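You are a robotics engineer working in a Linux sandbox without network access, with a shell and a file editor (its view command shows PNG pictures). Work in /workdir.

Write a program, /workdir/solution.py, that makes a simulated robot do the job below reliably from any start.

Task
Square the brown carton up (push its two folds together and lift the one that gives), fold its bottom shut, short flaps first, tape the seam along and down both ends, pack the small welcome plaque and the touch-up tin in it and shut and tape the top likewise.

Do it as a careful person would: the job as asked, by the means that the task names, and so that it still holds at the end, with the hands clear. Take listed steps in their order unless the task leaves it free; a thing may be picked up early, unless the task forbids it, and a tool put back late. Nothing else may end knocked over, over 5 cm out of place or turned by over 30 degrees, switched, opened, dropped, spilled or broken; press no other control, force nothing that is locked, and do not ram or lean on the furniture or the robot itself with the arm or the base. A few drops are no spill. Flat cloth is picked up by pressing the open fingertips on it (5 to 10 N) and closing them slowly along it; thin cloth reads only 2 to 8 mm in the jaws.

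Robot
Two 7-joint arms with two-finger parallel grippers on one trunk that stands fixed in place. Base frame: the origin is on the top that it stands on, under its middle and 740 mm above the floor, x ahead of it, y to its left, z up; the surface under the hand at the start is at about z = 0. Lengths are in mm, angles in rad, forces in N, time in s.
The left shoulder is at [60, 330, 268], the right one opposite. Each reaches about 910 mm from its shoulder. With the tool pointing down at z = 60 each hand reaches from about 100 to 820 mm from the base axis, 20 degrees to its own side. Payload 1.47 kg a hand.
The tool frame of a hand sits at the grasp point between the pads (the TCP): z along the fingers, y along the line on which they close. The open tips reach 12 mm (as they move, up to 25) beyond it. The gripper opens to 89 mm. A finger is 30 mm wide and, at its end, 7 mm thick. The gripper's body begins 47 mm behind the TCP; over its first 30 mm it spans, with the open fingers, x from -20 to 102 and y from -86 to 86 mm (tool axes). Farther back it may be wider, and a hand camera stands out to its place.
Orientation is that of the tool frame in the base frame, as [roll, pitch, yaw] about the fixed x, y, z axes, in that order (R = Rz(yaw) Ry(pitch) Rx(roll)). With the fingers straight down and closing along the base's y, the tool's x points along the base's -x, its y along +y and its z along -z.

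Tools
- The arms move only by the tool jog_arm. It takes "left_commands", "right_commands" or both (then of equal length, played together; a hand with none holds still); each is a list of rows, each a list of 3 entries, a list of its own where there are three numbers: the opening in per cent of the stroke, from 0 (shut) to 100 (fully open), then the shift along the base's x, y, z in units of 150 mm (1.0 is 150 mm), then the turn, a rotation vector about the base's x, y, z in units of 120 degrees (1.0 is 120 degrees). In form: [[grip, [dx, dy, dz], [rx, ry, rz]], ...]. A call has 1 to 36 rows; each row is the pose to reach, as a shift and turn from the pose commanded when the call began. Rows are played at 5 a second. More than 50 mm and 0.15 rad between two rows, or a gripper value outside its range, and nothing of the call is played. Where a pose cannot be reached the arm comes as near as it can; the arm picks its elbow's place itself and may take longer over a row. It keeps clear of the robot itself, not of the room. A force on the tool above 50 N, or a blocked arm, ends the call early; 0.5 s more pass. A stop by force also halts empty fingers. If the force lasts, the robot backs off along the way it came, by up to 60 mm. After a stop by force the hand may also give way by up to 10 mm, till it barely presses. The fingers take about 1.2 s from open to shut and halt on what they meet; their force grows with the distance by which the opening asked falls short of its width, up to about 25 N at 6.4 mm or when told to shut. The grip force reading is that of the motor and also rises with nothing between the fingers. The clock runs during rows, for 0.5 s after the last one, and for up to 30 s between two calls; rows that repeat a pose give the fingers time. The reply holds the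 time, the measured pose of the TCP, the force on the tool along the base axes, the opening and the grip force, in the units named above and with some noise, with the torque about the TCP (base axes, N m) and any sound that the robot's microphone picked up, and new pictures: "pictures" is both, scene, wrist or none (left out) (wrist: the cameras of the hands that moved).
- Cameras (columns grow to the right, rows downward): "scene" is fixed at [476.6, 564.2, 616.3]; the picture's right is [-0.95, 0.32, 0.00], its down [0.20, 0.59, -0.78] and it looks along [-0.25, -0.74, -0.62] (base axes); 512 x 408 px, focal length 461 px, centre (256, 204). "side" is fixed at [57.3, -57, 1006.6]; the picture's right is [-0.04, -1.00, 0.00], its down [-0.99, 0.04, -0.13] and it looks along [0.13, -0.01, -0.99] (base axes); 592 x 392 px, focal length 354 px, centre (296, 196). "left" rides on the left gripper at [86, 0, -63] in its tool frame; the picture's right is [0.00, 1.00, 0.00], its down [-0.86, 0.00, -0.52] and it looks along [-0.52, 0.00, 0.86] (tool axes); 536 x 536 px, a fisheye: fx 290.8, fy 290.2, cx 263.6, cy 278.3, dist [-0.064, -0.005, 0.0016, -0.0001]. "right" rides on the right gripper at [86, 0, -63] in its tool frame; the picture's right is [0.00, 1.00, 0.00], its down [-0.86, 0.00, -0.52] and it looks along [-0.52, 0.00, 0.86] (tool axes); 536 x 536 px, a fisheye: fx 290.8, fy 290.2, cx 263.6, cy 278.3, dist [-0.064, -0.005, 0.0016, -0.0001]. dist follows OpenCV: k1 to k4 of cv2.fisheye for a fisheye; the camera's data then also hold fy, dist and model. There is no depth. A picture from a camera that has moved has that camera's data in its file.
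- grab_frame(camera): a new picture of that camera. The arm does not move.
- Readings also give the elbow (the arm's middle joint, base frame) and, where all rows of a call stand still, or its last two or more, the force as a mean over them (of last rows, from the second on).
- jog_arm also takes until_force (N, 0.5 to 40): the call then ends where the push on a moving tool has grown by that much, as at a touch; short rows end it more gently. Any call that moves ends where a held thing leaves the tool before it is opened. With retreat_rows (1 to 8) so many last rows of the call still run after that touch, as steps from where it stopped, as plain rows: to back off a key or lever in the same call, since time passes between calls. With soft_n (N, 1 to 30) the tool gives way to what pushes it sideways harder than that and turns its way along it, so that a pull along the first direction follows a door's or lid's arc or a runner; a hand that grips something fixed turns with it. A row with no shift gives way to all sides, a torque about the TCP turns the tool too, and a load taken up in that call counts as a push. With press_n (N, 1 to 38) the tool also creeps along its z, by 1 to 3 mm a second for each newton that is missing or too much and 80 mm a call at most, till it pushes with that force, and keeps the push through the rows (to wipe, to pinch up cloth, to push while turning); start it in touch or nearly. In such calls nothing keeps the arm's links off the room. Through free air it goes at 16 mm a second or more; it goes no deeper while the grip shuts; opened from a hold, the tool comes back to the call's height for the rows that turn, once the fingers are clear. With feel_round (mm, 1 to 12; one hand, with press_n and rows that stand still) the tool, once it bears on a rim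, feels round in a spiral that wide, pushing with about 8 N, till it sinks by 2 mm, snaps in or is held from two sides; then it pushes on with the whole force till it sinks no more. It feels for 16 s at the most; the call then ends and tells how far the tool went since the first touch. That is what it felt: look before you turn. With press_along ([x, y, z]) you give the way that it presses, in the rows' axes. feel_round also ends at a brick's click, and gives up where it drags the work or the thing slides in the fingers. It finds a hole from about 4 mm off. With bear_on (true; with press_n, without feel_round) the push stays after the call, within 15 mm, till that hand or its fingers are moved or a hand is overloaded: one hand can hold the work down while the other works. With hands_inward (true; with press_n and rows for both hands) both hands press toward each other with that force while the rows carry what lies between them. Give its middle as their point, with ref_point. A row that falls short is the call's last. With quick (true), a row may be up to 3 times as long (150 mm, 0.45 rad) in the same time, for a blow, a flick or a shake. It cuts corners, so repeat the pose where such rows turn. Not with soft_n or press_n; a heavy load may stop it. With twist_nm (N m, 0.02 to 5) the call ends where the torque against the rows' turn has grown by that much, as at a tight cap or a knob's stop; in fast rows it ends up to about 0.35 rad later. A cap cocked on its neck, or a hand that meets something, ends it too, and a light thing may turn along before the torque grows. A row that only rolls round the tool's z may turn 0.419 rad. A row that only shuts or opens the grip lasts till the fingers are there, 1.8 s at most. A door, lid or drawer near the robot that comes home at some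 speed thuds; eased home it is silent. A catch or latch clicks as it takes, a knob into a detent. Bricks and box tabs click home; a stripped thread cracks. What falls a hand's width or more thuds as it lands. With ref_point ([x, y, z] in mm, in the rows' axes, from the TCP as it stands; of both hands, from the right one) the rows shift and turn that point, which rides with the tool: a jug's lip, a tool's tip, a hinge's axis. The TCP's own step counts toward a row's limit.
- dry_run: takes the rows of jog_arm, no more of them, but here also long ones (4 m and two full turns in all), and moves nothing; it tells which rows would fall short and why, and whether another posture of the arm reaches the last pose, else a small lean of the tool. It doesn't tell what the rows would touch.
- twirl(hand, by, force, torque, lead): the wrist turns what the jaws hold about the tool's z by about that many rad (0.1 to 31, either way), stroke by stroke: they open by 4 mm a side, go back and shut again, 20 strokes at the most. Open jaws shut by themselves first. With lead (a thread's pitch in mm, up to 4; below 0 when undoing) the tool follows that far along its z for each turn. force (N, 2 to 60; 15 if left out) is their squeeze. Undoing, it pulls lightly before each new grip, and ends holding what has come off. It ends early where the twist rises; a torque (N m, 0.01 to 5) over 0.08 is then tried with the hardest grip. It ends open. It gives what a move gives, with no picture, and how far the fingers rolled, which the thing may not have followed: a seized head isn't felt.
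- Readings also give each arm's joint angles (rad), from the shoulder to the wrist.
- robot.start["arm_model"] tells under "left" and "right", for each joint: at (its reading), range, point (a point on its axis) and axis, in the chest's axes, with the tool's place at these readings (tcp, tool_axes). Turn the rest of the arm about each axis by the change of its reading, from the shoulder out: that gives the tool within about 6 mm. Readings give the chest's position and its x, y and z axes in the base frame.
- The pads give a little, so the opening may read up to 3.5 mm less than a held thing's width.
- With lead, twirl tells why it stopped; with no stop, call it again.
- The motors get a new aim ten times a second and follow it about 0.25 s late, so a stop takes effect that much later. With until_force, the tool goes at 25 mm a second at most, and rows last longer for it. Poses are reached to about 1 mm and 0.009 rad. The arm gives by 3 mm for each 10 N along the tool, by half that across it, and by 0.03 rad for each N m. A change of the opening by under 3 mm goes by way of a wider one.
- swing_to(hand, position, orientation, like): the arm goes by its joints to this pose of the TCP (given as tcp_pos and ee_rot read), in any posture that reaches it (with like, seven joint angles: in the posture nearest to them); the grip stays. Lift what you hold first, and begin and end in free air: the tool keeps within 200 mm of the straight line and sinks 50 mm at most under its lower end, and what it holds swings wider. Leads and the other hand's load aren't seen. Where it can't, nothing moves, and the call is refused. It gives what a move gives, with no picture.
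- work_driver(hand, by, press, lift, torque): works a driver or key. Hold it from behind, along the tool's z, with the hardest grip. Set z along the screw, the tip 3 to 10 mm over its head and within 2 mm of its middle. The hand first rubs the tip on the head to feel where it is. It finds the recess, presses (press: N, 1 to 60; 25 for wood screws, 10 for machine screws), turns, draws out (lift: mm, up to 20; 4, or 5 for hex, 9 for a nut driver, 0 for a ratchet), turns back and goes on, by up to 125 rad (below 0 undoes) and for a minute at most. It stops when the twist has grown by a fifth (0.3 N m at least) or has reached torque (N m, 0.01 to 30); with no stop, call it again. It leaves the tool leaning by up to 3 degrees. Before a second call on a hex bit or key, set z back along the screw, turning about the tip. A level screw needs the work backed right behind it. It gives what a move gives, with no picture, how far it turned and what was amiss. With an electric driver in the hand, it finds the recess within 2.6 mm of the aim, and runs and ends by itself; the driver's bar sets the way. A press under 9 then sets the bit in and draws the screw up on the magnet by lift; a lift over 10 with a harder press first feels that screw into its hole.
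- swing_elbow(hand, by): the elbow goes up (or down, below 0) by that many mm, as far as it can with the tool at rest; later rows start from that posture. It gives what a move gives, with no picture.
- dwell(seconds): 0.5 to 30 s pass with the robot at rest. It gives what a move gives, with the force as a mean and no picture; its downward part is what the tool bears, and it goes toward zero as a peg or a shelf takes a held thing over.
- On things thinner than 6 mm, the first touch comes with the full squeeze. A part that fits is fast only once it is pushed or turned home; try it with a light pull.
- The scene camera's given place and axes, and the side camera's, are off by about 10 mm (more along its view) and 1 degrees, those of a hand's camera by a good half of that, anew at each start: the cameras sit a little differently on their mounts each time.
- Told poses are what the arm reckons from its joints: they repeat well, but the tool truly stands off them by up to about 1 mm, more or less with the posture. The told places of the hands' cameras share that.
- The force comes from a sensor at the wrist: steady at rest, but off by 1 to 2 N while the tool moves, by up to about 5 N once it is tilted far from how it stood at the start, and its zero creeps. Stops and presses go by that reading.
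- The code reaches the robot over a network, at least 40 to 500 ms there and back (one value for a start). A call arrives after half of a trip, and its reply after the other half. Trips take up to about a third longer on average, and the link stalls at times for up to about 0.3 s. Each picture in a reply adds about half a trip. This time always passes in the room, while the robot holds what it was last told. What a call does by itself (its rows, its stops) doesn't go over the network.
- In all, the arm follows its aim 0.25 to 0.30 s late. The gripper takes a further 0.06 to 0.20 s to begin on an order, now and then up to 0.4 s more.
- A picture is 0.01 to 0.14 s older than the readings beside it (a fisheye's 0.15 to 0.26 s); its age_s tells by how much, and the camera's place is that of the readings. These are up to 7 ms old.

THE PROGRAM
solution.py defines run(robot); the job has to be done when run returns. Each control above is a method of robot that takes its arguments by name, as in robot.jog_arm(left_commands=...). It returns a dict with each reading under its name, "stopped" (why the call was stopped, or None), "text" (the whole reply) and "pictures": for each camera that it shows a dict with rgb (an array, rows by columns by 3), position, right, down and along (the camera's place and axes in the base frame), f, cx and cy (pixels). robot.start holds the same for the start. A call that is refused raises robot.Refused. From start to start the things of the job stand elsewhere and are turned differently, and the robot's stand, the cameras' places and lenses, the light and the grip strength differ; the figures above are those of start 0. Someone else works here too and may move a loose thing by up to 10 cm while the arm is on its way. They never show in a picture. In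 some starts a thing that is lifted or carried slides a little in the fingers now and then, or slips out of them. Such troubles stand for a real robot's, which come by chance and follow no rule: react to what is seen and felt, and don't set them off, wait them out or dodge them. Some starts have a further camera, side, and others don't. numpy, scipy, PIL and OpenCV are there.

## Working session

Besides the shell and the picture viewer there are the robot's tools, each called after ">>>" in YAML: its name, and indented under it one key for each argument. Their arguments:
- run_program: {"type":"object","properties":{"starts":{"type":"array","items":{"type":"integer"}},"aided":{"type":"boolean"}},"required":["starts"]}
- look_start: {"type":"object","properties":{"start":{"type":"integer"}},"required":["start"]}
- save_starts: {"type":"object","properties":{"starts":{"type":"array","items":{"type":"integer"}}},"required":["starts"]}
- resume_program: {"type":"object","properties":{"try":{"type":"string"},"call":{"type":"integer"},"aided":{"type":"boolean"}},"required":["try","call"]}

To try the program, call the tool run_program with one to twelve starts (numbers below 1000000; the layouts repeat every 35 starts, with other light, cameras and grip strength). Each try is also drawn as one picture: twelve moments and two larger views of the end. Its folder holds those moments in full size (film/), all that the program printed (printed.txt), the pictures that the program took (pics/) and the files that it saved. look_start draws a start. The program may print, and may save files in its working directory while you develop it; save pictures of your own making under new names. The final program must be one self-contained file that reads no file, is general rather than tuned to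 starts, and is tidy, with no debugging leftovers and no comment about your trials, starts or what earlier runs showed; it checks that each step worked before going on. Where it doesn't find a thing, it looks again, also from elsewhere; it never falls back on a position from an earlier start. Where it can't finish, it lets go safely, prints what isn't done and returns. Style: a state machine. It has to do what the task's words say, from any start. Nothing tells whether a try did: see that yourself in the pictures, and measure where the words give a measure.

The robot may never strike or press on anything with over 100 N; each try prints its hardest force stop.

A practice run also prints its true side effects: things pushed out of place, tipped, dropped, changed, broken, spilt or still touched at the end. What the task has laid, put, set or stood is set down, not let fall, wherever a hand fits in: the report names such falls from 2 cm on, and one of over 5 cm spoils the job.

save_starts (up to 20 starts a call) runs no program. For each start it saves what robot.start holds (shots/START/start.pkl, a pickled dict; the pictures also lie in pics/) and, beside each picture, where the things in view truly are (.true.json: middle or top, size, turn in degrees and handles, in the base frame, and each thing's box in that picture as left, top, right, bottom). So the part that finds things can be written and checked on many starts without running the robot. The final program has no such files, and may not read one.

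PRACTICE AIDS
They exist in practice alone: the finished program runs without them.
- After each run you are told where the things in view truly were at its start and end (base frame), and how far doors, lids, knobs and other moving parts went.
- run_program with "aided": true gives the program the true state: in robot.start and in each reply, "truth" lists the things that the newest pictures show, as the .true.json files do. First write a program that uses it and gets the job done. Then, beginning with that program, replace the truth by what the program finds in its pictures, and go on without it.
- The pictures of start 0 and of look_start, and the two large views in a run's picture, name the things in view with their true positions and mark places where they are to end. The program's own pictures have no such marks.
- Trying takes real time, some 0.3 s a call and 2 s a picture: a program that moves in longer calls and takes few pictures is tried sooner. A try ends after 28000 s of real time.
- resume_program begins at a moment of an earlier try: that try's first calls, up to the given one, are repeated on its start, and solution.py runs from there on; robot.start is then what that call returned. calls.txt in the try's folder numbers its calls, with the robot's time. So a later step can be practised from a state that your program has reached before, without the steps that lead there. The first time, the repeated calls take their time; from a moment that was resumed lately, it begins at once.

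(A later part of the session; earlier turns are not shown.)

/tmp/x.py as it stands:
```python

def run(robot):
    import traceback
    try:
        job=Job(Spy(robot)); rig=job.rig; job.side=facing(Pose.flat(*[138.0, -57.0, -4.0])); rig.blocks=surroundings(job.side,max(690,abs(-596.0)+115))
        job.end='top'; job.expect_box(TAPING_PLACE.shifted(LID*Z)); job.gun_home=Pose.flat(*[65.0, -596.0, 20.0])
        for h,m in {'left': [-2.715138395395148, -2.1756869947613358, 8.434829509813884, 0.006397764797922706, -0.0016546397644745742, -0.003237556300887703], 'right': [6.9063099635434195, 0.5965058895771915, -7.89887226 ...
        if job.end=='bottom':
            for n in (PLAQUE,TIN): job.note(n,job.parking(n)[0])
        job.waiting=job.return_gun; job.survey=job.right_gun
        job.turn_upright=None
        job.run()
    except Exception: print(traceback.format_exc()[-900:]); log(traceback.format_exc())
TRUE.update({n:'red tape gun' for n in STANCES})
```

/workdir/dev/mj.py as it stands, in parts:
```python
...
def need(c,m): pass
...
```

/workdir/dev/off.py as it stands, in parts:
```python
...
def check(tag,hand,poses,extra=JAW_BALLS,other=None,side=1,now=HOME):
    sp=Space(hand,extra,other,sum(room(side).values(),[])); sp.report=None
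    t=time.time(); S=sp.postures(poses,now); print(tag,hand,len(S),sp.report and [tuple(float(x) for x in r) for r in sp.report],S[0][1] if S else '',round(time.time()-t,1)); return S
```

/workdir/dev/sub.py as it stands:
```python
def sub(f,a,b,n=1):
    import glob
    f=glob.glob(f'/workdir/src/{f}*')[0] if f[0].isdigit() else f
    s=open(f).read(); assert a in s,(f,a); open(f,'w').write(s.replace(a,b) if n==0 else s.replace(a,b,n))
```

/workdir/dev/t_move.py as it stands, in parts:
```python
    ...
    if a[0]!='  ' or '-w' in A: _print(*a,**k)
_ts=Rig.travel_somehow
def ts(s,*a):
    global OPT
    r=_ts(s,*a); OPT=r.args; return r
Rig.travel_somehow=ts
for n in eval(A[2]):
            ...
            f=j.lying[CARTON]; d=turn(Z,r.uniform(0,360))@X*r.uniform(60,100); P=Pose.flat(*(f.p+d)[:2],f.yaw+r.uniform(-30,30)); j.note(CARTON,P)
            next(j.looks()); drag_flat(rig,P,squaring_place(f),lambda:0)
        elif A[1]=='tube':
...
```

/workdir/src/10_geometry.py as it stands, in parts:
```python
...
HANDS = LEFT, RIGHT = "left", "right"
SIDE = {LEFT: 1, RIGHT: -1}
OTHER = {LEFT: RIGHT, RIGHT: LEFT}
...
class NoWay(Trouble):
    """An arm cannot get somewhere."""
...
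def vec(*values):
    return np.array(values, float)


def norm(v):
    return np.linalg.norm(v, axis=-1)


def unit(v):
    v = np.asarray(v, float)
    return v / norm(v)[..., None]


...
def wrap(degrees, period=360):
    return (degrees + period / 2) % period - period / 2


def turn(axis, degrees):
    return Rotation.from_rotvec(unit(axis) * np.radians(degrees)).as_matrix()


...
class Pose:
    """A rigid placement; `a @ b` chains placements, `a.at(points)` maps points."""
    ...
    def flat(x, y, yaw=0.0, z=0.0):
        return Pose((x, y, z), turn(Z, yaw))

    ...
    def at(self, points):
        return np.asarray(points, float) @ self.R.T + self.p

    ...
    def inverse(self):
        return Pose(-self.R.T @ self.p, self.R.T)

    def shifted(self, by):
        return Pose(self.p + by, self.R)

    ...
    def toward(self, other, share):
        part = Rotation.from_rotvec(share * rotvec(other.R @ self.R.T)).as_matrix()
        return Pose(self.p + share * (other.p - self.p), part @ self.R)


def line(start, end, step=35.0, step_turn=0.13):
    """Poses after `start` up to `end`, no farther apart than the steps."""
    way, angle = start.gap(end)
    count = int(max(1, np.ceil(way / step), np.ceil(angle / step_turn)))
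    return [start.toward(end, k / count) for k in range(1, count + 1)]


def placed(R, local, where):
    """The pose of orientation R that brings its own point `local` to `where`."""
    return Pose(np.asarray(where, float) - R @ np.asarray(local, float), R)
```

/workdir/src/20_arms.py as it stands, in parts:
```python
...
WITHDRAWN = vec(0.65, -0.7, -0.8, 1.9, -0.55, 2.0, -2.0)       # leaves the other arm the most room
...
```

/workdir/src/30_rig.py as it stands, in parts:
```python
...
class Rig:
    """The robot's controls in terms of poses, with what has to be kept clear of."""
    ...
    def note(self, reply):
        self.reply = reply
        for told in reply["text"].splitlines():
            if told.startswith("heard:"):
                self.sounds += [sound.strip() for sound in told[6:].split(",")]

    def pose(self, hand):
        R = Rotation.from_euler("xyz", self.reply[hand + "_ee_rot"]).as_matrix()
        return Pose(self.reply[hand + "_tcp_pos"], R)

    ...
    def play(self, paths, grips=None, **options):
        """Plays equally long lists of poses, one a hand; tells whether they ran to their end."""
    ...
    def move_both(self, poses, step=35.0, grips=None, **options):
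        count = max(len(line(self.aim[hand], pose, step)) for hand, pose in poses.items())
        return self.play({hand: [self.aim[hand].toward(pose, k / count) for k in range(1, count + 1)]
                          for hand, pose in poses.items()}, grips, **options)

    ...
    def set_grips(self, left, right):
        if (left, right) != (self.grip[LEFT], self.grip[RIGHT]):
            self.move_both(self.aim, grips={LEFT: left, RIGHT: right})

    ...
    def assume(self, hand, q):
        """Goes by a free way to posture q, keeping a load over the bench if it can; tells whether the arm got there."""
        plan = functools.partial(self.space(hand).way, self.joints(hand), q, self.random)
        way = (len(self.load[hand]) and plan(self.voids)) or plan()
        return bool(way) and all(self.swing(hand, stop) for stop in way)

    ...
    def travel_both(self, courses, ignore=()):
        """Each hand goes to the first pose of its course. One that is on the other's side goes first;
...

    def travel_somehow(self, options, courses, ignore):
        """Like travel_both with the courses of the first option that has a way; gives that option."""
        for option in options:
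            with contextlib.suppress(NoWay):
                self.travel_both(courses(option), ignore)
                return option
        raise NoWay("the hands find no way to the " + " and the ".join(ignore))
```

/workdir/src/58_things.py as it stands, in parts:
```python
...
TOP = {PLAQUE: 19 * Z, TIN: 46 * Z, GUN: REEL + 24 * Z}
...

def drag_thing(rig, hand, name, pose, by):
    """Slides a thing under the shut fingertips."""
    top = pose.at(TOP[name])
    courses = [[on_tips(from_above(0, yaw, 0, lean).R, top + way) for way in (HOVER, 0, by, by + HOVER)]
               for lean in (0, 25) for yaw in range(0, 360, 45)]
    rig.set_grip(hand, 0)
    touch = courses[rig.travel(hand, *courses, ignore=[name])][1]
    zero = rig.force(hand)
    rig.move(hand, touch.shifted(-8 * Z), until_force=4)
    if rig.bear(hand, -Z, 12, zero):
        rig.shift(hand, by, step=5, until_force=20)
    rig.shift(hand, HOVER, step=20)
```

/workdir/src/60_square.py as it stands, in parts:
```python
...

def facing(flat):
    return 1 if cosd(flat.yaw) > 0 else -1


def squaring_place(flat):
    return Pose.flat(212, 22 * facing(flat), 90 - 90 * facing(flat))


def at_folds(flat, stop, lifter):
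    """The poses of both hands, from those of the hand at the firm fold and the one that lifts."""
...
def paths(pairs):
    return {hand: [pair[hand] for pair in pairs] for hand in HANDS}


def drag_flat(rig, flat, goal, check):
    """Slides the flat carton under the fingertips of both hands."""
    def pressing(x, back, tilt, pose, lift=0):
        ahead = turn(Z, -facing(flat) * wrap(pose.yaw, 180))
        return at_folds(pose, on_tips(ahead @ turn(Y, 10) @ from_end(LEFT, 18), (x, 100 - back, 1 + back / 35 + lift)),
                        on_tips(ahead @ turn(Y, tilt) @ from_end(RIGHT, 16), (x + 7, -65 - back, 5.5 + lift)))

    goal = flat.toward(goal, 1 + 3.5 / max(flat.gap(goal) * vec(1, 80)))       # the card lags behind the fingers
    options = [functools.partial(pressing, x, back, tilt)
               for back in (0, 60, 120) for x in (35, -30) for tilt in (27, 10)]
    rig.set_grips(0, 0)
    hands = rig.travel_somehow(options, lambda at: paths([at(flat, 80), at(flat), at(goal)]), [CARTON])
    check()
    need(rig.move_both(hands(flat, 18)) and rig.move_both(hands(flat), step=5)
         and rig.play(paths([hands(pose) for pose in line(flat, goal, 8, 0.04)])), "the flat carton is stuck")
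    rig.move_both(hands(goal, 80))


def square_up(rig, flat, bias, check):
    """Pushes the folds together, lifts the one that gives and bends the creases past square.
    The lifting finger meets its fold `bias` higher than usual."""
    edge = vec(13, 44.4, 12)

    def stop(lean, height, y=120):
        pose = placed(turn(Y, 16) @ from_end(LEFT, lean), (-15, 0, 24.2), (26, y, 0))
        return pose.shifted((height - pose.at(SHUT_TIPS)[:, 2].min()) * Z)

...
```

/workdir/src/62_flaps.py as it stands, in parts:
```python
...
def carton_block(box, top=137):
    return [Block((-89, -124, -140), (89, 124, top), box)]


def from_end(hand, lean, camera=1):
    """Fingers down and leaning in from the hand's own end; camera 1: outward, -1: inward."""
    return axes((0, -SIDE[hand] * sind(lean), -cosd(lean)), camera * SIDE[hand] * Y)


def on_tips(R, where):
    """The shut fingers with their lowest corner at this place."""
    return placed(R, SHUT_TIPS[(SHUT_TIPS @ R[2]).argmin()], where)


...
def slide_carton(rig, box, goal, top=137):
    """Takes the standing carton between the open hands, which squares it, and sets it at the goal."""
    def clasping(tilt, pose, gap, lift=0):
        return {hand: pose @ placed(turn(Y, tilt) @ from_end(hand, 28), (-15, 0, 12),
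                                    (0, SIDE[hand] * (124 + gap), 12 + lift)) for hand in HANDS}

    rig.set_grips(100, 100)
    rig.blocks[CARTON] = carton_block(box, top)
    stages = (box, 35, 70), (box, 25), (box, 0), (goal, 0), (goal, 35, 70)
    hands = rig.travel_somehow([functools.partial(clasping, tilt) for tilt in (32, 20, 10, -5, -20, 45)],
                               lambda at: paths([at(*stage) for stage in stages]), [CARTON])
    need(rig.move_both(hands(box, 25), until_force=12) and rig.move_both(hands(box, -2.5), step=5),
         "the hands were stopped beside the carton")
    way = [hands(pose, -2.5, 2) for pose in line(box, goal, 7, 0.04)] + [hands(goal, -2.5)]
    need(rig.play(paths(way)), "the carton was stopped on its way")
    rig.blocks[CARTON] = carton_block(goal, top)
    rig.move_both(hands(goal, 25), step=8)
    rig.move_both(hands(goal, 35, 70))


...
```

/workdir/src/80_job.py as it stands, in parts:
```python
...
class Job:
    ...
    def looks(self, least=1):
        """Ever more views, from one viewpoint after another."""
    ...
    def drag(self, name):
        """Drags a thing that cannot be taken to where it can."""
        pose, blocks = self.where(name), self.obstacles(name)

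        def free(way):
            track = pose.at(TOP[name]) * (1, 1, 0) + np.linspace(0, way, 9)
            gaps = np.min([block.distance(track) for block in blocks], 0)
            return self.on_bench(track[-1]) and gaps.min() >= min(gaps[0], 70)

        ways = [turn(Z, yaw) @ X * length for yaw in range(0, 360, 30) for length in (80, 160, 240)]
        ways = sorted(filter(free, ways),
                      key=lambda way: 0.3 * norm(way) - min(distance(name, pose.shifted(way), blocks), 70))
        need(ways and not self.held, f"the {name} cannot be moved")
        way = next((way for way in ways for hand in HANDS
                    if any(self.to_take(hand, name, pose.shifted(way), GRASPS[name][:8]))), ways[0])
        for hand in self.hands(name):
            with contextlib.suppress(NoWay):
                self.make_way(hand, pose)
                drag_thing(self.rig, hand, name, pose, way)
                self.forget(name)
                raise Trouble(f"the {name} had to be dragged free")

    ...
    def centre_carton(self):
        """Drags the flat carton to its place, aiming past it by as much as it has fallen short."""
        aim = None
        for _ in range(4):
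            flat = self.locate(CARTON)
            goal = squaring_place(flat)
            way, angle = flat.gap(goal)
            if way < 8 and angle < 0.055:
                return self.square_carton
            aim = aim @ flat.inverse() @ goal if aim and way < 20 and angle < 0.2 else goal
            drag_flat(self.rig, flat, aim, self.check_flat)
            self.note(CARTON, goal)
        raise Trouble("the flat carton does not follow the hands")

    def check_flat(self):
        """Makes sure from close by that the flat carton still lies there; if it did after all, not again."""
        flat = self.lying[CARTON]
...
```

```bash
cd /workdir; export OMP_NUM_THREADS=1; python3 dev/t_move.py slide "[20,69,46]" -v | cut -c1-100 | awk '/no posture/{printf "\n%s", $0; next} /^      [0-9]/{sub(/alone.*/,""); sub(/\[.*\]/,""); printf " %s", $0; next} {print ""; print}' | sed 's/  */ /g'; python3 dev/t_move.py flat "[15,18,23,69]" -v | cut -c1-100 | awk '/no posture/{printf "\n%s", $0; next} /^      [0-9]/{sub(/alone.*/,"");  printf " %s", $0; next} {print ""; print}' | sed 's/  */ /g' | awk 'NR%2==0'
```

```text
 no posture right [(-1.0, -69.0, 0.26)] 0 (0.06, -19.0) 1 None 2 None 3 (0.41, 31.0) 4 (0.42, 60.0) 
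 no posture right [(-1.0, -68.0, 0.26), (-1.0, -68.0, 0.26)] 0 (0.06, -19.0) 1 None 2 None 3 (0.41, 31.0) 4 (0.42, 60.0) 
 no posture right None 0 None 1 None 2 None 3 (0.29, 44.0) 4 (0.38, 45.0) 
 no posture right None 0 None 1 None 2 None 3 (0.29, 44.0) 4 (0.38, 45.0) 
 no posture right None 0 None 1 None 2 None 3 (0.17, 46.0) 4 (0.22, 56.0) 
 no posture right None 0 None 1 None 2 None 3 (0.17, 46.0) 4 (0.22, 56.0) 
 no posture left [(0.01, 45.0, 0.14), (0.0, -28.0, 0.14)] 0 (0.2, 47.0) 1 (0.13, 39.0) 2 (0.13, 38.0) 3 None 4 (0.06, -1.0) 
 no posture left [(0.0, -25.0, 0.15), (0.0, -25.0, 0.15)] 0 (0.2, 47.0) 1 (0.13, 39.0) 2 (0.13, 38.0) 3 None 4 (0.06, -1.0) 
 no posture right None 0 None 1 None 2 None 3 None 4 (0.06, -1.0) 
 no posture right None 0 None 1 None 2 None 3 None 4 (0.06, -1.0) 
 no posture left None 0 None 1 None 2 None 3 None 4 None 
 no posture left None 0 None 1 None 2 None 3 None 4 None 
 no posture right None 0 None 1 None 2 None 3 None 4 None 
 no posture right None 0 None 1 None 2 None 3 None 4 None 
 no posture right [(0.08, -16.0, 0.18), (0.07, -16.0, 0.18)] 0 (0.19, -16.0) 1 (0.07, -8.0) 2 (0.1, 14.0) 3 (0.56, 17.0) 4 (0.56, 46.0) 
 no posture right [(0.07, -16.0, 0.17), (0.07, -16.0, 0.17)] 0 (0.19, -16.0) 1 (0.07, -8.0) 2 (0.1, 14.0) 3 (0.56, 17.0) 4 (0.56, 46.0) 
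20 L 20 [200. -6. 52.] -19 None FAIL the hands find no way to the carton 4s

 no posture right [(0.46, -42.0, 0.11), (0.46, -42.0, 0.11)] 0 (0.88, -42.0) 1 (0.78, -12.0) 2 (0.77, -6.0) 3 (0.46, 54.0) 4 (0.55, 47.0) 
 no posture right [(0.46, -42.0, 0.11), (0.46, -42.0, 0.11)] 0 (0.88, -42.0) 1 (0.78, -12.0) 2 (0.77, -6.0) 3 (0.46, 54.0) 4 (0.55, 47.0) 
 no posture right [(0.37, -2.0, 0.14), (0.4, -2.0, 0.11)] 0 (0.74, -2.0) 1 (0.62, 3.0) 2 (0.62, 11.0) 3 (0.4, 58.0) 4 (0.43, 89.0) 
 no posture right [(0.37, -2.0, 0.14), (0.37, -2.0, 0.14)] 0 (0.74, -2.0) 1 (0.62, 3.0) 2 (0.62, 11.0) 3 (0.4, 58.0) 4 (0.43, 89.0) 
 no posture left [(0.0, 8.0, 0.21), (0.0, 7.0, 0.21)] 0 (0.16, 29.0) 1 None 2 (0.06, 1.0) 3 (0.27, 51.0) 4 (0.37, 58.0) 
 no posture left [(0.0, 8.0, 0.21), (0.0, 8.0, 0.21)] 0 (0.16, 29.0) 1 None 2 (0.06, 1.0) 3 (0.27, 51.0) 4 (0.37, 58.0) 
 no posture left [(0.0, 8.0, 0.21), (0.0, 7.0, 0.21)] 0 (0.16, 29.0) 1 None 2 (0.06, 1.0) 3 (0.27, 51.0) 4 (0.37, 58.0) 
 no posture left [(0.0, 8.0, 0.21), (0.0, 8.0, 0.21)] 0 (0.16, 29.0) 1 None 2 (0.06, 1.0) 3 (0.27, 51.0) 4 (0.37, 58.0) 
 no posture left None 0 None 1 None 2 None 3 (0.09, 93.0) 4 (0.22, 47.0) 
 no posture left None 0 None 1 None 2 None 3 (0.09, 93.0) 4 (0.22, 47.0) 
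 no posture left None 0 None 1 None 2 None 3 (0.09, 93.0) 4 (0.22, 47.0) 
 no posture left None 0 None 1 None 2 None 3 (0.09, 93.0) 4 (0.22, 47.0) 
 no posture left None 0 None 1 None 2 None 3 None 4 (0.06, 40.0) 
 no posture left None 0 None 1 None 2 None 3 None 4 (0.06, 40.0) 
 no posture right [(-1.0, 45.0, 0.41), (-1.0, 51.0, 0.42)] 0 (0.34, 53.0) 1 (0.14, 46.0) 2 (0.13, 46.0) 3 None 4 (0.06, 40.0) 
 no posture right [(-1.0, 49.0, 0.19), (-1.0, 49.0, 0.18)] 0 (0.34, 53.0) 1 (0.14, 46.0) 2 (0.13, 46.0) 3 None 4 (0.06, 40.0) 
 no posture right [(0.59, -62.0, 0.11), (0.59, -62.0, 0.11)] 0 (1.02, -62.0) 1 (0.91, -8.0) 2 (0.89, -4.0) 3 (0.59, 40.0) 4 (0.66, 7.0) 
 no posture right [(0.59, -62.0, 0.11), (0.59, -62.0, 0.11)] 0 (1.02, -62.0) 1 (0.91, -8.0) 2 (0.89, -4.0) 3 (0.59, 40.0) 4 (0.66, 7.0) 
69 L 34 [248. 4. 137.] 18 None FAIL the hands find no way to the carton 5s

 no posture left [(0.35, -20.0, 0.1), (0.35, -20.0, 0.1)] 0 (0.87, 22.0) 1 (0.84, 0.0) 2 (0.86, -20.0) 3 (0.36, 64.0) 4 (0.36, 94.0) 
 no posture left [(0.35, -20.0, 0.1), (0.35, -20.0, 0.1)] 0 (0.87, 22.0) 1 (0.84, 0.0) 2 (0.86, -20.0) 3 (0.36, 64.0) 4 (0.36, 94.0) 
 no posture left [(0.35, -20.0, 0.1), (0.35, -20.0, 0.1)] 0 (0.87, 22.0) 1 (0.84, 0.0) 2 (0.86, -20.0) 3 (0.36, 64.0) 4 (0.36, 94.0) 
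 no posture left [(0.35, -20.0, 0.1), (0.35, -20.0, 0.1)] 0 (0.87, 22.0) 1 (0.84, 0.0) 2 (0.86, -20.0) 3 (0.36, 64.0) 4 (0.36, 94.0) 
 no posture left [(0.23, -15.0, 0.12), (0.23, -15.0, 0.12)] 0 (0.71, 25.0) 1 (0.68, -1.0) 2 (0.7, -15.0) 3 (0.24, 59.0) 4 (0.27, 55.0) 
 no posture left [(0.23, -15.0, 0.12), (0.23, -15.0, 0.12)] 0 (0.71, 25.0) 1 (0.68, -1.0) 2 (0.7, -15.0) 3 (0.24, 59.0) 4 (0.27, 55.0) 
 no posture left [(0.23, -15.0, 0.12), (0.23, -15.0, 0.12)] 0 (0.71, 25.0) 1 (0.68, -1.0) 2 (0.7, -15.0) 3 (0.24, 59.0) 4 (0.27, 55.0) 
 no posture left [(0.23, -15.0, 0.12), (0.23, -15.0, 0.12)] 0 (0.71, 25.0) 1 (0.68, -1.0) 2 (0.7, -15.0) 3 (0.24, 59.0) 4 (0.27, 55.0) 
 no posture left [(0.12, -11.0, 0.13), (0.12, -11.0, 0.13)] 0 (0.58, 27.0) 1 (0.56, -1.0) 2 (0.58, -11.0) 3 (0.08, 63.0) 4 (0.14, 51.0) 
 no posture left [(0.12, -11.0, 0.13), (0.13, -11.0, 0.14)] 0 (0.58, 27.0) 1 (0.56, -1.0) 2 (0.58, -11.0) 3 (0.08, 63.0) 4 (0.14, 51.0) 
 no posture right [(0.0, -17.0, 0.13), (0.0, -21.0, 0.13)] 0 (0.22, 46.0) 1 (0.11, 44.0) 2 (0.14, 40.0) 3 None 4 (0.06, 19.0) 
 no posture right [(0.0, -18.0, 0.13), (0.0, -19.0, 0.13)] 0 (0.22, 46.0) 1 (0.11, 44.0) 2 (0.14, 40.0) 3 None 4 (0.06, 19.0) 
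 no posture left [(-1.0, -1.0, 0.25), (-1.0, -1.0, 0.25)] 0 (0.4, 33.0) 1 (0.4, 2.0) 2 (0.43, -1.0) 3 None 4 None 
 no posture left [(-1.0, -1.0, 0.25), (-1.0, -1.0, 0.25)] 0 (0.4, 33.0) 1 (0.4, 2.0) 2 (0.43, -1.0) 3 None 4 None 
 no posture right [(-1.0, -68.0, 2.36), (-1.0, -70.0, 2.36)] 0 (0.06, 2.0) 1 None 2 None 3 None 4 None 
 no posture right [(-1.0, -69.0, 2.36), (-1.0, -69.0, 2.35)] 0 (0.06, 2.0) 1 None 2 None 3 None 4 None 
 no posture right None 0 None 1 None 2 None 3 None 4 None 
 no posture right None 0 None 1 None 2 None 3 None 4 None 
 no posture left [(0.48, -20.0, 0.11), (0.48, -20.0, 0.11)] 0 (1.04, 21.0) 1 (1.02, -5.0) 2 (1.03, -20.0) 3 (0.5, 55.0) 4 (0.48, 87.0) 
 no posture left [(0.48, -20.0, 0.11), (0.48, -20.0, 0.11)] 0 (1.04, 21.0) 1 (1.02, -5.0) 2 (1.03, -20.0) 3 (0.5, 55.0) 4 (0.48, 87.0) 
 no posture left [(0.48, -20.0, 0.11), (0.48, -20.0, 0.11)] 0 (1.04, 21.0) 1 (1.02, -5.0) 2 (1.03, -20.0) 3 (0.5, 55.0) 4 (0.48, 87.0) 
 no posture left [(0.48, -20.0, 0.11), (0.48, -20.0, 0.11)] 0 (1.04, 21.0) 1 (1.02, -5.0) 2 (1.03, -20.0) 3 (0.5, 55.0) 4 (0.48, 87.0) 
46 L 11 [300. -68. 52.] -11 None FAIL the hands find no way to the carton 7s
 no posture right [(0.23, -41.0, 0.12), (0.28, -46.0, 0.12)] 0 [ 212. -330. 113.] (0.4, 48.0) 1 [ 212. -330. 33.] (0.36, 44.0) 2 [262. -32. 33.] (0.65, 34.0) 
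 no posture right [(0.02, -97.0, 0.17), (0.02, -100.0, 0.16)] 0 [ 204. -330. 114.] (0.17, 37.0) 1 [ 204. -330. 34.] (0.09, 37.0) 2 [253. -32. 34.] (0.46, 44.0) 
 no posture right [(0.03, -45.0, 0.16), (0.06, -54.0, 0.17)] 0 [ 149. -314. 113.] (0.19, -14.0) 1 [ 149. -314. 33.] (0.14, -14.0) 2 [197. -32. 33.] (0.49, 44.0) 
 no posture right None 0 [ 141. -314. 114.] None 1 [ 141. -314. 34.] None 2 [188. -32. 34.] (0.35, 34.0) 
 no posture right [(0.29, -182.0, 0.12), (0.29, -183.0, 0.12)] 0 [ 197. -388. 113.] (0.42, 46.0) 1 [ 197. -388. 33.] (0.38, 20.0) 2 [262. -92. 33.] (0.54, 34.0) 
 no posture right [(0.03, -230.0, 0.17), (0.03, -230.0, 0.17)] 0 [ 189. -388. 114.] (0.22, 37.0) 1 [ 189. -388. 34.] (0.15, 26.0) 2 [254. -92. 34.] (0.33, 44.0) 
 no posture right [(0.09, -185.0, 0.16), (0.08, -186.0, 0.16)] 0 [ 134. -372. 113.] (0.25, -17.0) 1 [ 134. -372. 33.] (0.19, -17.0) 2 [197. -92. 33.] (0.36, 44.0) 
 no posture right [(-1.0, -639.0, 2.18), (-1.0, -640.0, 2.23)] 0 [ 126. -372. 114.] (0.08, -25.0) 1 [ 126. -372. 34.] None 2 [189. -92. 34.] (0.19, 44.0) 
 no posture right [(0.32, -310.0, 0.11), (0.32, -310.0, 0.11)] 0 [ 182. -447. 113.] (0.39, 68.0) 1 [ 182. -447. 33.] (0.4, -4.0) 2 [ 262. -152. 33.] (0.45, 34.0) 
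 no posture right [(0.08, -347.0, 0.15), (0.08, -348.0, 0.15)] 0 [ 174. -447. 114.] (0.33, 62.0) 1 [ 174. -447. 34.] (0.26, 1.0) 2 [ 254. -152. 34.] (0.24, 44.0) 
 no posture right [(0.11, -307.0, 0.15), (0.13, -308.0, 0.15)] 0 [ 119. -430. 113.] (0.33, 19.0) 1 [ 119. -430. 33.] (0.28, 1.0) 2 [ 197. -152. 33.] (0.26, 44.0) 
 no posture right [(-1.0, -354.0, 0.97), (-1.0, -354.0, 0.98)] 0 [ 111. -430. 114.] (0.19, 15.0) 1 [ 111. -430. 34.] (0.09, 15.0) 2 [ 189. -152. 34.] (0.06, 10.0) 
15 L 15 [ 180. -265. 0.] -14 None FAIL the hands find no way to the carton 34s
 no posture right [(0.02, 8.0, 0.15), (0.02, 8.0, 0.15)] 0 [ 110. -149. 113.] (0.11, 12.0) 1 [ 110. -149. 33.] (0.06, -26.0) 2 [264. -33. 33.] (0.66, 32.0) 
 no posture right None 0 [ 101. -149. 114.] None 1 [ 101. -149. 34.] None 2 [256. -33. 34.] (0.46, 44.0) 
 no posture left [(0.14, -31.0, 0.16), (0.13, -31.0, 0.16)] 0 [ 69. 14. 109.] (0.27, -18.0) 1 [69. 14. 29.] (0.31, -31.0) 2 [183. 117. 29.] (0.11, 21.0) 
 no posture right None 0 [ 46. -134. 113.] None 1 [ 46. -134. 33.] None 2 [199. -33. 33.] (0.5, 44.0) 
 no posture left [(0.14, -31.0, 0.16), (0.13, -31.0, 0.16)] 0 [ 69. 14. 109.] (0.27, -18.0) 1 [69. 14. 29.] (0.31, -31.0) 2 [183. 117. 29.] (0.11, 21.0) 
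 no posture right None 0 [ 38. -134. 114.] None 1 [ 38. -134. 34.] None 2 [191. -33. 34.] (0.35, 35.0) 
 no posture right [(-1.0, -123.0, 0.18), (-1.0, -124.0, 0.18)] 0 [ 96. -207. 113.] (0.06, -32.0) 1 [ 96. -207. 33.] None 2 [264. -93. 33.] (0.54, 32.0) 
 no posture right None 0 [ 88. -207. 114.] None 1 [ 88. -207. 34.] None 2 [256. -93. 34.] (0.34, 44.0) 
 no posture left [(0.28, -43.0, 0.19), (0.29, -43.0, 0.2)] 0 [ 55. -45. 111.] (0.42, -15.0) 1 [ 55. -45. 31.] (0.48, -43.0) 2 [183. 57. 31.] (0.27, 41.0) 
 no posture right None 0 [ 33. -192. 113.] None 1 [ 33. -192. 33.] None 2 [199. -93. 33.] (0.37, 44.0) 
 no posture left [(0.28, -43.0, 0.19), (0.29, -43.0, 0.2)] 0 [ 55. -45. 111.] (0.42, -15.0) 1 [ 55. -45. 31.] (0.48, -43.0) 2 [183. 57. 31.] (0.27, 41.0) 
 no posture right None 0 [ 24. -192. 114.] None 1 [ 24. -192. 34.] None 2 [191. -93. 34.] (0.19, 44.0) 
 no posture right None 0 [ 82. -266. 113.] None 1 [ 82. -266. 33.] None 2 [ 265. -153. 33.] (0.46, 31.0) 
 no posture right None 0 [ 74. -266. 114.] None 1 [ 74. -266. 34.] None 2 [ 256. -153. 34.] (0.25, 44.0) 
 no posture left [(0.34, -37.0, 0.1), (0.4, -53.0, 0.08)] 0 [ 42. -103. 113.] (0.65, 0.0) 1 [ 42. -103. 33.] (0.67, -37.0) 2 [184. -3. 33.] (0.47, 31.0) 
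 no posture right None 0 [ 19. -251. 113.] None 1 [ 19. -251. 33.] None 2 [ 200. -153. 33.] (0.26, 44.0) 
 no posture left [(0.34, -37.0, 0.1), (0.4, -53.0, 0.08)] 0 [ 42. -103. 113.] (0.65, 0.0) 1 [ 42. -103. 33.] (0.67, -37.0) 2 [184. -3. 33.] (0.47, 31.0) 
 no posture right None 0 [ 11. -251. 114.] None 1 [ 11. -251. 34.] None 2 [ 191. -153. 34.] (0.06, 13.0) 
18 L 18 [ 76. -84. 0.] -13 None FAIL the hands find no way to the carton 6s
 no posture right [(0.01, -21.0, 0.13), (0.15, -44.0, 0.14)] 0 [ 180. -301. 113.] (0.19, 19.0) 1 [ 180. -301. 33.] (0.23, 19.0) 2 [262. -31. 33.] (0.65, 34.0) 
 no posture right [(-1.0, -421.0, 0.15), (-1.0, -425.0, 0.15)] 0 [ 171. -301. 114.] (0.07, -1.0) 1 [ 171. -301. 34.] None 2 [254. -31. 34.] (0.46, 44.0) 
 no posture right [(0.0, 5.0, 0.19), (-1.0, 5.0, 0.17)] 0 [ 135. -254. 113.] (0.09, 5.0) 1 [ 135. -254. 33.] (0.07, -58.0) 2 [197. -32. 33.] (0.49, 44.0) 
 no posture right None 0 [ 126. -254. 114.] None 1 [ 126. -254. 34.] None 2 [189. -32. 34.] (0.35, 34.0) 
 no posture right [(0.09, -155.0, 0.15), (0.06, -154.0, 0.15)] 0 [ 136. -342. 113.] (0.2, -27.0) 1 [ 136. -342. 33.] (0.14, -27.0) 2 [263. -91. 33.] (0.54, 33.0) 
 no posture right None 0 [ 128. -342. 114.] None 1 [ 128. -342. 34.] None 2 [255. -91. 34.] (0.34, 44.0) 
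 no posture right None 0 [ 91. -295. 113.] None 1 [ 91. -295. 33.] None 2 [198. -92. 33.] (0.36, 44.0) 
 no posture right None 0 [ 83. -295. 114.] None 1 [ 83. -295. 34.] None 2 [190. -92. 34.] (0.19, 44.0) 
 no posture right [(0.09, -271.0, 0.15), (0.09, -271.0, 0.15)] 0 [ 93. -384. 113.] (0.17, -34.0) 1 [ 93. -384. 33.] (0.1, -34.0) 2 [ 263. -151. 33.] (0.46, 33.0) 
 no posture right None 0 [ 85. -384. 114.] None 1 [ 85. -384. 34.] None 2 [ 255. -151. 34.] (0.25, 44.0) 
 no posture right None 0 [ 48. -337. 113.] None 1 [ 48. -337. 33.] None 2 [ 198. -152. 33.] (0.26, 44.0) 
 no posture right None 0 [ 40. -337. 114.] None 1 [ 40. -337. 34.] None 2 [ 190. -152. 34.] (0.06, 13.0) 
23 L 23 [ 190. -233. 0.] -46 None FAIL the hands find no way to the carton 10s
 no posture left [(0.28, -24.0, 0.18), (0.28, -24.0, 0.17)] 0 [ 71. -77. 109.] (0.5, 8.0) 1 [ 71. -77. 29.] (0.59, -15.0) 2 [248. 118. 29.] (0.27, 40.0) 
 no posture left [(0.28, -24.0, 0.18), (0.28, -24.0, 0.17)] 0 [ 71. -77. 109.] (0.5, 8.0) 1 [ 71. -77. 29.] (0.59, -15.0) 2 [248. 118. 29.] (0.27, 40.0) 
 no posture left [(0.28, -24.0, 0.18), (0.28, -24.0, 0.17)] 0 [ 71. -77. 109.] (0.5, 8.0) 1 [ 71. -77. 29.] (0.59, -15.0) 2 [248. 118. 29.] (0.27, 40.0) 
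 no posture right None 0 [ 139. -213. 114.] None 1 [ 139. -213. 34.] None 2 [254. -33. 34.] (0.46, 44.0) 
 no posture left [(0.15, -58.0, 0.09), (0.15, -58.0, 0.09)] 0 [ 11. -101. 109.] (0.64, -30.0) 1 [ 11. -101. 29.] (0.67, -48.0) 2 [183. 118. 29.] (0.11, 21.0) 
 no posture right None 0 [ 87. -237. 113.] None 1 [ 87. -237. 33.] None 2 [198. -32. 33.] (0.49, 44.0) 
 no posture left [(0.15, -58.0, 0.09), (0.15, -58.0, 0.09)] 0 [ 11. -101. 109.] (0.64, -30.0) 1 [ 11. -101. 29.] (0.67, -48.0) 2 [183. 118. 29.] (0.11, 21.0) 
 no posture right None 0 [ 79. -237. 114.] None 1 [ 79. -237. 34.] None 2 [189. -32. 34.] (0.36, 32.0) 
 no posture left [(0.37, -11.0, 0.18), (0.44, -21.0, 0.08)] 0 [ 93. -133. 111.] (0.64, 32.0) 1 [ 93. -133. 31.] (0.71, 15.0) 2 [248. 58. 31.] (0.38, 41.0) 
 no posture left [(0.37, -11.0, 0.18), (0.44, -21.0, 0.08)] 0 [ 93. -133. 111.] (0.64, 32.0) 1 [ 93. -133. 31.] (0.71, 15.0) 2 [248. 58. 31.] (0.38, 41.0) 
 no posture left [(0.37, -11.0, 0.18), (0.44, -21.0, 0.08)] 0 [ 93. -133. 111.] (0.64, 32.0) 1 [ 93. -133. 31.] (0.71, 15.0) 2 [248. 58. 31.] (0.38, 41.0) 
 no posture right None 0 [ 161. -269. 114.] None 1 [ 161. -269. 34.] None 2 [254. -93. 34.] (0.32, 44.0) 
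 no posture left [(0.3, -42.0, 0.07), (0.3, -42.0, 0.07)] 0 [ 33. -157. 111.] (0.45, 14.0) 1 [ 33. -157. 31.] (0.81, -5.0) 2 [183. 58. 31.] (0.27, 41.0) 
 no posture right [(-1.0, -364.0, 0.14), (-1.0, -373.0, 0.14)] 0 [ 109. -293. 113.] (0.1, -41.0) 1 [ 109. -293. 33.] None 2 [197. -92. 33.] (0.36, 44.0) 
 no posture left [(0.3, -42.0, 0.07), (0.3, -42.0, 0.07)] 0 [ 33. -157. 111.] (0.45, 14.0) 1 [ 33. -157. 31.] (0.81, -5.0) 2 [183. 58. 31.] (0.27, 41.0) 
 no posture right None 0 [ 101. -293. 114.] None 1 [ 101. -293. 34.] None 2 [189. -92. 34.] (0.19, 44.0) 
 no posture right [(0.25, -36.0, 0.12), (0.11, -32.0, 0.11)] 0 [ 192. -324. 113.] (0.33, 28.0) 1 [ 192. -324. 33.] (0.29, 28.0) 2 [ 262. -153. 33.] (0.45, 34.0) 
 no posture right [(0.01, -103.0, 0.17), (0.01, -103.0, 0.17)] 0 [ 184. -324. 114.] (0.1, 17.0) 1 [ 184. -324. 34.] None 2 [ 254. -153. 34.] (0.26, 44.0) 
 no posture right [(0.1, -140.0, 0.15), (0.1, -140.0, 0.15)] 0 [ 132. -349. 113.] (0.2, -30.0) 1 [ 132. -349. 33.] (0.14, -30.0) 2 [ 197. -152. 33.] (0.28, 44.0) 
 no posture right None 0 [ 124. -349. 114.] None 1 [ 124. -349. 34.] None 2 [ 189. -152. 34.] (0.06, 8.0) 
69 L 34 [ 77. -176. 0.] 22 None FAIL the hands find no way to the carton 10s
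```

```bash
cd /workdir; export OMP_NUM_THREADS=1; cat > /tmp/e.py <<'E'
exec(open('dev/sub.py').read())
sub('60','''    def pressing(x, back, tilt, pose, lift=0):
        ahead = turn(Z, -facing(flat) * wrap(pose.yaw, 180))
        return at_folds(pose, on_tips(ahead @ turn(Y, 10) @ from_end(LEFT, 18), (x, 100 - back, 1 + back / 35 + lift)),
                        on_tips(ahead @ turn(Y, tilt) @ from_end(RIGHT, 16), (x + 7, -65 - back, 5.5 + lift)))

    goal = flat.toward(goal, 1 + 3.5 / max(flat.gap(goal) * vec(1, 80)))       # the card lags behind the fingers
    options = [functools.partial(pressing, x, back, tilt)
               for back in (0, 60, 120) for x in (35, -30) for tilt in (27, 10)]
''','''    def pressing(back, tilt, pose, lift=0):
        ahead = turn(Z, -facing(flat) * wrap(pose.yaw, 180))
        return at_folds(pose, on_tips(ahead @ turn(Y, 10) @ from_end(LEFT, 18), (35, 100 - back, 1 + back / 35 + lift)),
                        on_tips(ahead @ turn(Y, tilt) @ from_end(RIGHT, 16), (42, -65 - back, 5.5 + lift)))

    goal = flat.toward(goal, 1 + 3.5 / max(flat.gap(goal) * vec(1, 80)))       # the card lags behind the fingers
    options = [functools.partial(pressing, back, tilt) for back in (0, 60) for tilt in (27, 10)]
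''')
sub('60','''def square_up(''','''def tow_flat(rig, flat, goal):
    """With one hand, draws the flat carton toward the goal by the side that is nearest to it."""
    middle = flat.at(FLAT_MIDDLE)
    way = goal.at(FLAT_MIDDLE) - middle
    for hand in HANDS:
        with contextlib.suppress(NoWay):
            rig.assume(OTHER[hand], WITHDRAWN)
            return drag_thing(rig, hand, middle + 110 * unit(way), min(norm(way), 120) * unit(way))
    raise NoWay("no hand gets onto the flat carton")


def square_up(''')
sub('60','''def facing(flat):''','''FLAT_MIDDLE = vec(0, -85, 11)


def facing(flat):''')
sub('58','''def drag_thing(rig, hand, name, pose, by):
    """Slides a thing under the shut fingertips."""
    top = pose.at(TOP[name])
''','''def drag_thing(rig, hand, name, top, by):
    """Slides a thing under the shut fingertips, which press on this point of its top."""
''')
sub('60','drag_thing(rig, hand, middle','drag_thing(rig, hand, CARTON, middle')
sub('80','drag_thing(self.rig, hand, name, pose, way)','drag_thing(self.rig, hand, name, pose.at(TOP[name]), way)')
sub('80','''            drag_flat(self.rig, flat, aim, self.check_flat)
            self.note(CARTON, goal)
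''','''            try:
                drag_flat(self.rig, flat, aim, self.check_flat)
                self.note(CARTON, goal)
            except NoWay:
                tow_flat(self.rig, flat, goal)
''')
sub('62','''    def clasping(tilt, pose, gap, lift=0):
        return {hand: pose @ placed(turn(Y, tilt) @ from_end(hand, 28), (-15, 0, 12),
                                    (0, SIDE[hand] * (124 + gap), 12 + lift)) for hand in HANDS}

    rig.set_grips(100, 100)
    rig.blocks[CARTON] = carton_block(box, top)
    stages = (box, 35, 70), (box, 25), (box, 0), (goal, 0), (goal, 35, 70)
    hands = rig.travel_somehow([functools.partial(clasping, tilt) for tilt in (32, 20, 10, -5, -20, 45)],
                               lambda at: paths([at(*stage) for stage in stages]), [CARTON])
    need(rig.move_both(hands(box, 25), until_force=12) and rig.move_both(hands(box, -2.5), step=5),
         "the hands were stopped beside the carton")
    way = [hands(pose, -2.5, 2) for pose in line(box, goal, 7, 0.04)] + [hands(goal, -2.5)]
    need(rig.play(paths(way)), "the carton was stopped on its way")
    rig.blocks[CARTON] = carton_block(goal, top)
    rig.move_both(hands(goal, 25), step=8)
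    rig.move_both(hands(goal, 35, 70))
''','''    def hands(tilt, pose, gap, lift=0):
        return {hand: pose @ placed(turn(Y, tilt) @ from_end(hand, 28), (-15, 0, 12),
                                    (0, SIDE[hand] * (124 + gap), 12 + lift)) for hand in HANDS}

    def course(start, tilt):
        gap = 25 + 75 * box.gap(start)[1]
        return [hands(tilt, start, gap + 10, 70), hands(tilt, start, gap), hands(tilt, start, -2.5),
                hands(tilt, goal, -2.5), hands(tilt, goal, 25), hands(tilt, goal, 35, 70)]

    # Where the hands cannot get square to the carton, they begin nearer to how they stand at the goal.
    rest = box.inverse() @ goal
    starts = [box @ Pose.flat(share * np.clip(rest.p[0], -30, 30), 0, share * np.clip(rest.yaw, -25, 25))
              for share in (0, 0.5, 1)]
    rig.set_grips(100, 100)
    rig.blocks[CARTON] = carton_block(box, top)
    start, tilt = travel_somehow(rig, course, itertools.product(starts, (32, 20, 10, 45)))
    _, beside, clasped, arrived, apart, above = course(start, tilt)
    need(rig.move_both(beside, until_force=12) and rig.move_both(clasped, step=5),
         "the hands were stopped beside the carton")
    way = [hands(tilt, pose, -2.5, 2) for pose in line(start, goal, 7, 0.04)] + [arrived]
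    need(rig.play(paths(way)), "the carton was stopped on its way")
    rig.blocks[CARTON] = carton_block(goal, top)
    rig.move_both(apart, step=8)
    rig.move_both(above)
''')
s=open('src/30_rig.py').read(); s=s[:s.index('    def travel_somehow')].rstrip('\n')+'\n\n\n'; open('src/30_rig.py','w').write(s)
sub('60','''def drag_flat(''','''def travel_somehow(rig, course, options):
    """Both hands go to the beginning of a course at the carton with the first options that have a way; gives those."""
    for option in options:
        with contextlib.suppress(NoWay):
            rig.travel_both(paths(course(*option)), [CARTON])
            return option
    raise NoWay("the hands find no way to the carton")


def drag_flat(''')
s=open('src/60_square.py').read(); a=s.index('    def pressing(back'); b=s.index('def tow_flat')
s=s[:a]+'''    def hands(back, tilt, pose, lift=0):
        ahead = turn(Z, -facing(flat) * wrap(pose.yaw, 180))
        return at_folds(pose, on_tips(ahead @ turn(Y, 10) @ from_end(LEFT, 18), (35, 100 - back, 1 + back / 35 + lift)),
                        on_tips(ahead @ turn(Y, tilt) @ from_end(RIGHT, 16), (42, -65 - back, 5.5 + lift)))

    def course(*how):
        return [hands(*how, flat, 80), hands(*how, flat), hands(*how, goal)]

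    goal = flat.toward(goal, 1 + 3.5 / max(flat.gap(goal) * vec(1, 80)))       # the card lags behind the fingers
    rig.set_grips(0, 0)
    how = travel_somehow(rig, course, itertools.product((0, 60), (27, 10)))
    check()
    need(rig.move_both(hands(*how, flat, 18)) and rig.move_both(hands(*how, flat), step=5)
         and rig.play(paths([hands(*how, pose) for pose in line(flat, goal, 8, 0.04)])), "the flat carton is stuck")
    rig.move_both(hands(*how, goal, 80))


'''+s[b:]
open('src/60_square.py','w').write(s)
s=open('dev/t_move.py').read()
s=s.replace("_ts=Rig.travel_somehow\ndef ts(s,*a):","_ts=travel_somehow\ndef travel_somehow(s,*a):").replace("OPT=r.args; return r\nRig.travel_somehow=ts","OPT=tuple(round(x.gap(P)[0]+x.gap(P)[1]*57) if isinstance(x,Pose) else x for x in r); return r")
s=s.replace("next(j.looks()); drag_flat(rig,P,squaring_place(f),lambda:0)","""G=squaring_place(f); Q=P
            for k in range(4):
                next(j.looks())
                try: drag_flat(rig,Q,G,lambda:0); OPT+=(k,); break
                except NoWay:
                    tow_flat(rig,Q,G); w=G.at(FLAT_MIDDLE)-Q.at(FLAT_MIDDLE); Q=Q.shifted(min(norm(w),120)*unit(w)*.95); j.note(CARTON,Q)
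            else: raise NoWay('never')""")
open('dev/t_move.py','w').write(s)
E
python3 /tmp/e.py; (python3 dev/t_move.py flat "range(100)" > /tmp/f.txt 2>&1 &  python3 dev/t_move.py slide "range(70)" > /tmp/s.txt 2>&1; wait); grep -v ", 0) ok" /tmp/f.txt; grep -v "(0, [0-9]*) ok" /tmp/s.txt
```

```text
0 L 16 [90. 22.  0.] 139 (60, 27, 1) ok 2s
1 L 1 [ 39. -63.   0.] -25 (0, 27, 1) ok 2s
15 L 15 [ 180. -265.    0.] -14 (0, 27, 1) ok 3s
16 L 16 [65. 44.  0.] 143 (60, 27, 1) ok 3s
18 L 18 [ 76. -84.   0.] -13 (0, 27, 1) ok 2s
23 L 23 [ 190. -233.    0.] -46 (60, 27, 1) ok 4s
35 L 27 [113. 143.   0.] -161 (0, 27, 1) ok 3s
39 L 4 [  67. -128.    0.] -17 (0, 27, 1) ok 1s
48 L 13 [ 76. -89.   0.] 13 (0, 27, 1) ok 2s
52 L 17 [  76. -136.    0.] -10 (0, 27, 1) ok 1s
59 L 24 [  58. -106.    0.] -30 (0, 27, 1) ok 1s
63 L 27 [61. 39.  0.] 155 (60, 27, 1) ok 3s
65 L 30 [ 287. -205.    0.] -6 (0, 27, 1) ok 3s
68 L 33 [  75. -141.    0.] 7 (0, 27, 1) ok 2s
69 L 34 [  77. -176.    0.] 22 (0, 27, 1) ok 3s
70 L 16 [ 71. 137.   0.] 156 (0, 27, 1) ok 3s
85 L 15 [ 289. -156.    0.] -7 (0, 27, 1) ok 4s
87 L 17 [  56. -120.    0.] -31 (0, 27, 1) ok 2s
89 L 19 [  67. -127.    0.] 14 (0, 27, 1) ok 3s
90 L 20 [ 70. -85.   0.] 1 (0, 27, 1) ok 3s
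93 L 23 [ 301. -160.    0.] -26 (60, 27, 1) ok 5s
95 L 25 [  74. -160.    0.] -32 (0, 27, 1) ok 2s
99 L 29 [  54. -139.    0.] 11 (0, 27, 1) ok 2s
2 L 2 [197. -32.  52.] 16 (12, 32) ok 2s
4 L 4 [306.   2.  52.] 24 (54, 32) ok 4s
10 L 10 [308. -47.  52.] 16 (48, 32) ok 4s
20 L 20 [200.  -6.  52.] -19 (24, 32) ok 1s
22 L 22 [214. -48.  52.] -21 (16, 32) ok 1s
25 L 25 [181. -80. 137.] -14 (22, 32) ok 2s
26 L 26 [234. -42.  52.] -22 (24, 32) ok 2s
30 L 30 [193. -11.  52.] -20 (19, 32) ok 1s
33 L 33 [226.  11. 137.] 20 (17, 32) ok 3s
35 L 27 [209.  -7. 137.] 22 (19, 32) ok 3s
36 L 1 [184. -16.  52.] 20 (25, 32) ok 2s
40 L 5 [272.  31.  52.] 22 (52, 32) ok 4s
43 L 8 [259. -73. 137.] -24 (26, 32) ok 3s
46 L 11 [300. -68.  52.] -11 (20, 20) ok 4s
54 L 19 [191.   3.  52.] -21 (23, 32) ok 1s
60 L 25 [207. -76.  52.] -22 (14, 32) ok 2s
69 L 34 [248.   4. 137.] 18 (11, 20) ok 3s
```

```bash
cd /workdir; export OMP_NUM_THREADS=1; ( (for k in tube short flip; do echo $k; python3 dev/t_move.py $k "range(50)" | grep -v " ok "; done) > /tmp/f.txt 2>&1 &  (for k in pack long; do echo $k; python3 dev/t_move.py $k "range(50)" | grep -v " ok "; done) > /tmp/s.txt 2>&1; wait); cat /tmp/f.txt /tmp/s.txt; cat dev/mkfall.py; tail -42 runs/078_start1113/calls.txt | head -8
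```

```text
tube
0 L 16 [219. -13.  89.] -9 None FAIL the right arm finds no way to [ 192. -204.   93.] 1s
1 L 1 [213.  29.  89.] -7 None FAIL the right arm finds no way to [ 193. -163.   93.] 1s
2 L 2 [200. -17.  89.] 6 None FAIL the left arm finds no way to [183. 174.  93.] 1s
3 L 3 [191. -21.  89.] 6 None FAIL the left arm finds no way to [175. 170.  93.] 1s
7 L 27 [218.  31.  89.] 6 None FAIL the left arm finds no way to [204. 223.  93.] 1s
11 L 11 [193.  -3.  89.] 2 None FAIL the left arm finds no way to [191. 189.  93.] 1s
12 L 12 [200.  28.  89.] -6 None FAIL the right arm finds no way to [ 183. -163.   93.] 1s
16 L 16 [215.  -2.  89.] -8 None FAIL the right arm finds no way to [ 192. -193.   93.] 1s
20 L 20 [201.  -6.  89.] -8 None FAIL the right arm finds no way to [ 180. -197.   93.] 1s
22 L 22 [205. -24.  89.] -8 None FAIL the right arm finds no way to [ 182. -215.   93.] 1s
25 L 25 [195. -38.  89.] -6 None FAIL the right arm finds no way to [ 180. -230.   93.] 2s
26 L 26 [212. -22.  89.] -9 None FAIL the right arm finds no way to [ 187. -212.   93.] 1s
27 L 27 [222. -10.  89.] -8 None FAIL the right arm finds no way to [ 201. -201.   93.] 2s
30 L 30 [199.  -8.  89.] -8 None FAIL the right arm finds no way to [ 176. -199.   93.] 1s
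32 L 32 [195.   2.  89.] -2 None FAIL the right arm finds no way to [ 191. -190.   93.] 1s
33 L 33 [209.   2.  89.] 8 None FAIL the left arm finds no way to [186. 193.  93.] 1s
34 L 34 [187.  23.  89.] -5 None FAIL the right arm finds no way to [ 174. -169.   93.] 1s
35 L 27 [204.   0.  89.] 9 None FAIL the left arm finds no way to [179. 191.  93.] 1s
36 L 1 [196. -10.  89.] 8 None FAIL the left arm finds no way to [174. 181.  93.] 1s
37 L 2 [222.   8.  89.] -9 None FAIL the right arm finds no way to [ 198. -182.   93.] 1s
39 L 4 [212.  -0.  89.] -7 None FAIL the right arm finds no way to [ 192. -192.   93.] 1s
40 L 5 [223.  11.  89.] 9 None FAIL the left arm finds no way to [198. 201.  93.] 1s
43 L 8 [220. -35.  89.] -10 None FAIL the right arm finds no way to [ 192. -225.   93.] 1s
44 L 9 [193. -20.  89.] -2 None FAIL the right arm finds no way to [ 191. -212.   93.] 1s
short
flip
pack
long
"""mkfall.py RUNFOLDER CALL WAITING_STATE: writes /tmp/x.py, a run() that takes the job up after a fall of the gun"""
import sys,re,glob,pickle
d,call,state=sys.argv[1],int(sys.argv[2]),sys.argv[3]
M={}
for f in sorted(glob.glob(f'runs/{d}/view_*.pkl')):
    if int(f[-7:-4])<=call: v=pickle.load(open(f,'rb')); M[v[0]]=v[2].tolist()
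L=open(f'runs/{d}/log.txt').read(); L=L[:L.index(f'\n{call} ')]
num=lambda s:[float(x) for x in s.split()]
flat=num(re.findall(r'SEE carton \[(.*?)\]',L)[0]); home=num(re.findall(r'SEE tape gun \[(.*?)\]',L)[1]); top='STATE pack_plaque' in L
open('/tmp/x.py','w').write(f'''
def run(robot):
    import traceback
    try:
        job=Job(Spy(robot)); rig=job.rig; job.side=facing(Pose.flat(*{flat})); rig.blocks=surroundings(job.side,max(690,abs({home[1]})+115))
        job.end={'top' if top else 'bottom'!r}; job.expect_box(TAPING_PLACE.shifted({'LID' if top else 'ON_FLAPS'}*Z)); job.gun_home=Pose.flat(*{home})
        for h,m in {M}.items(): rig.mounts[h][:]=m
        if job.end=='bottom':
            for n in (PLAQUE,TIN): job.note(n,job.parking(n)[0])
        job.waiting=job.{state}; job.survey=job.right_gun
        job.turn_upright=None
        job.run()
    except Exception: print(traceback.format_exc()[-900:]); log(traceback.format_exc())
TRUE.update({{n:'red tape gun' for n in STANCES}})
''')
362 655.0 s jog_arm
363 660.3 s jog_arm
364 662.3 s swing_to
365 663.3 s dwell
366 663.4 s grab_frame
367 663.5 s grab_frame
368 665.4 s swing_to
369 666.4 s swing_to
```

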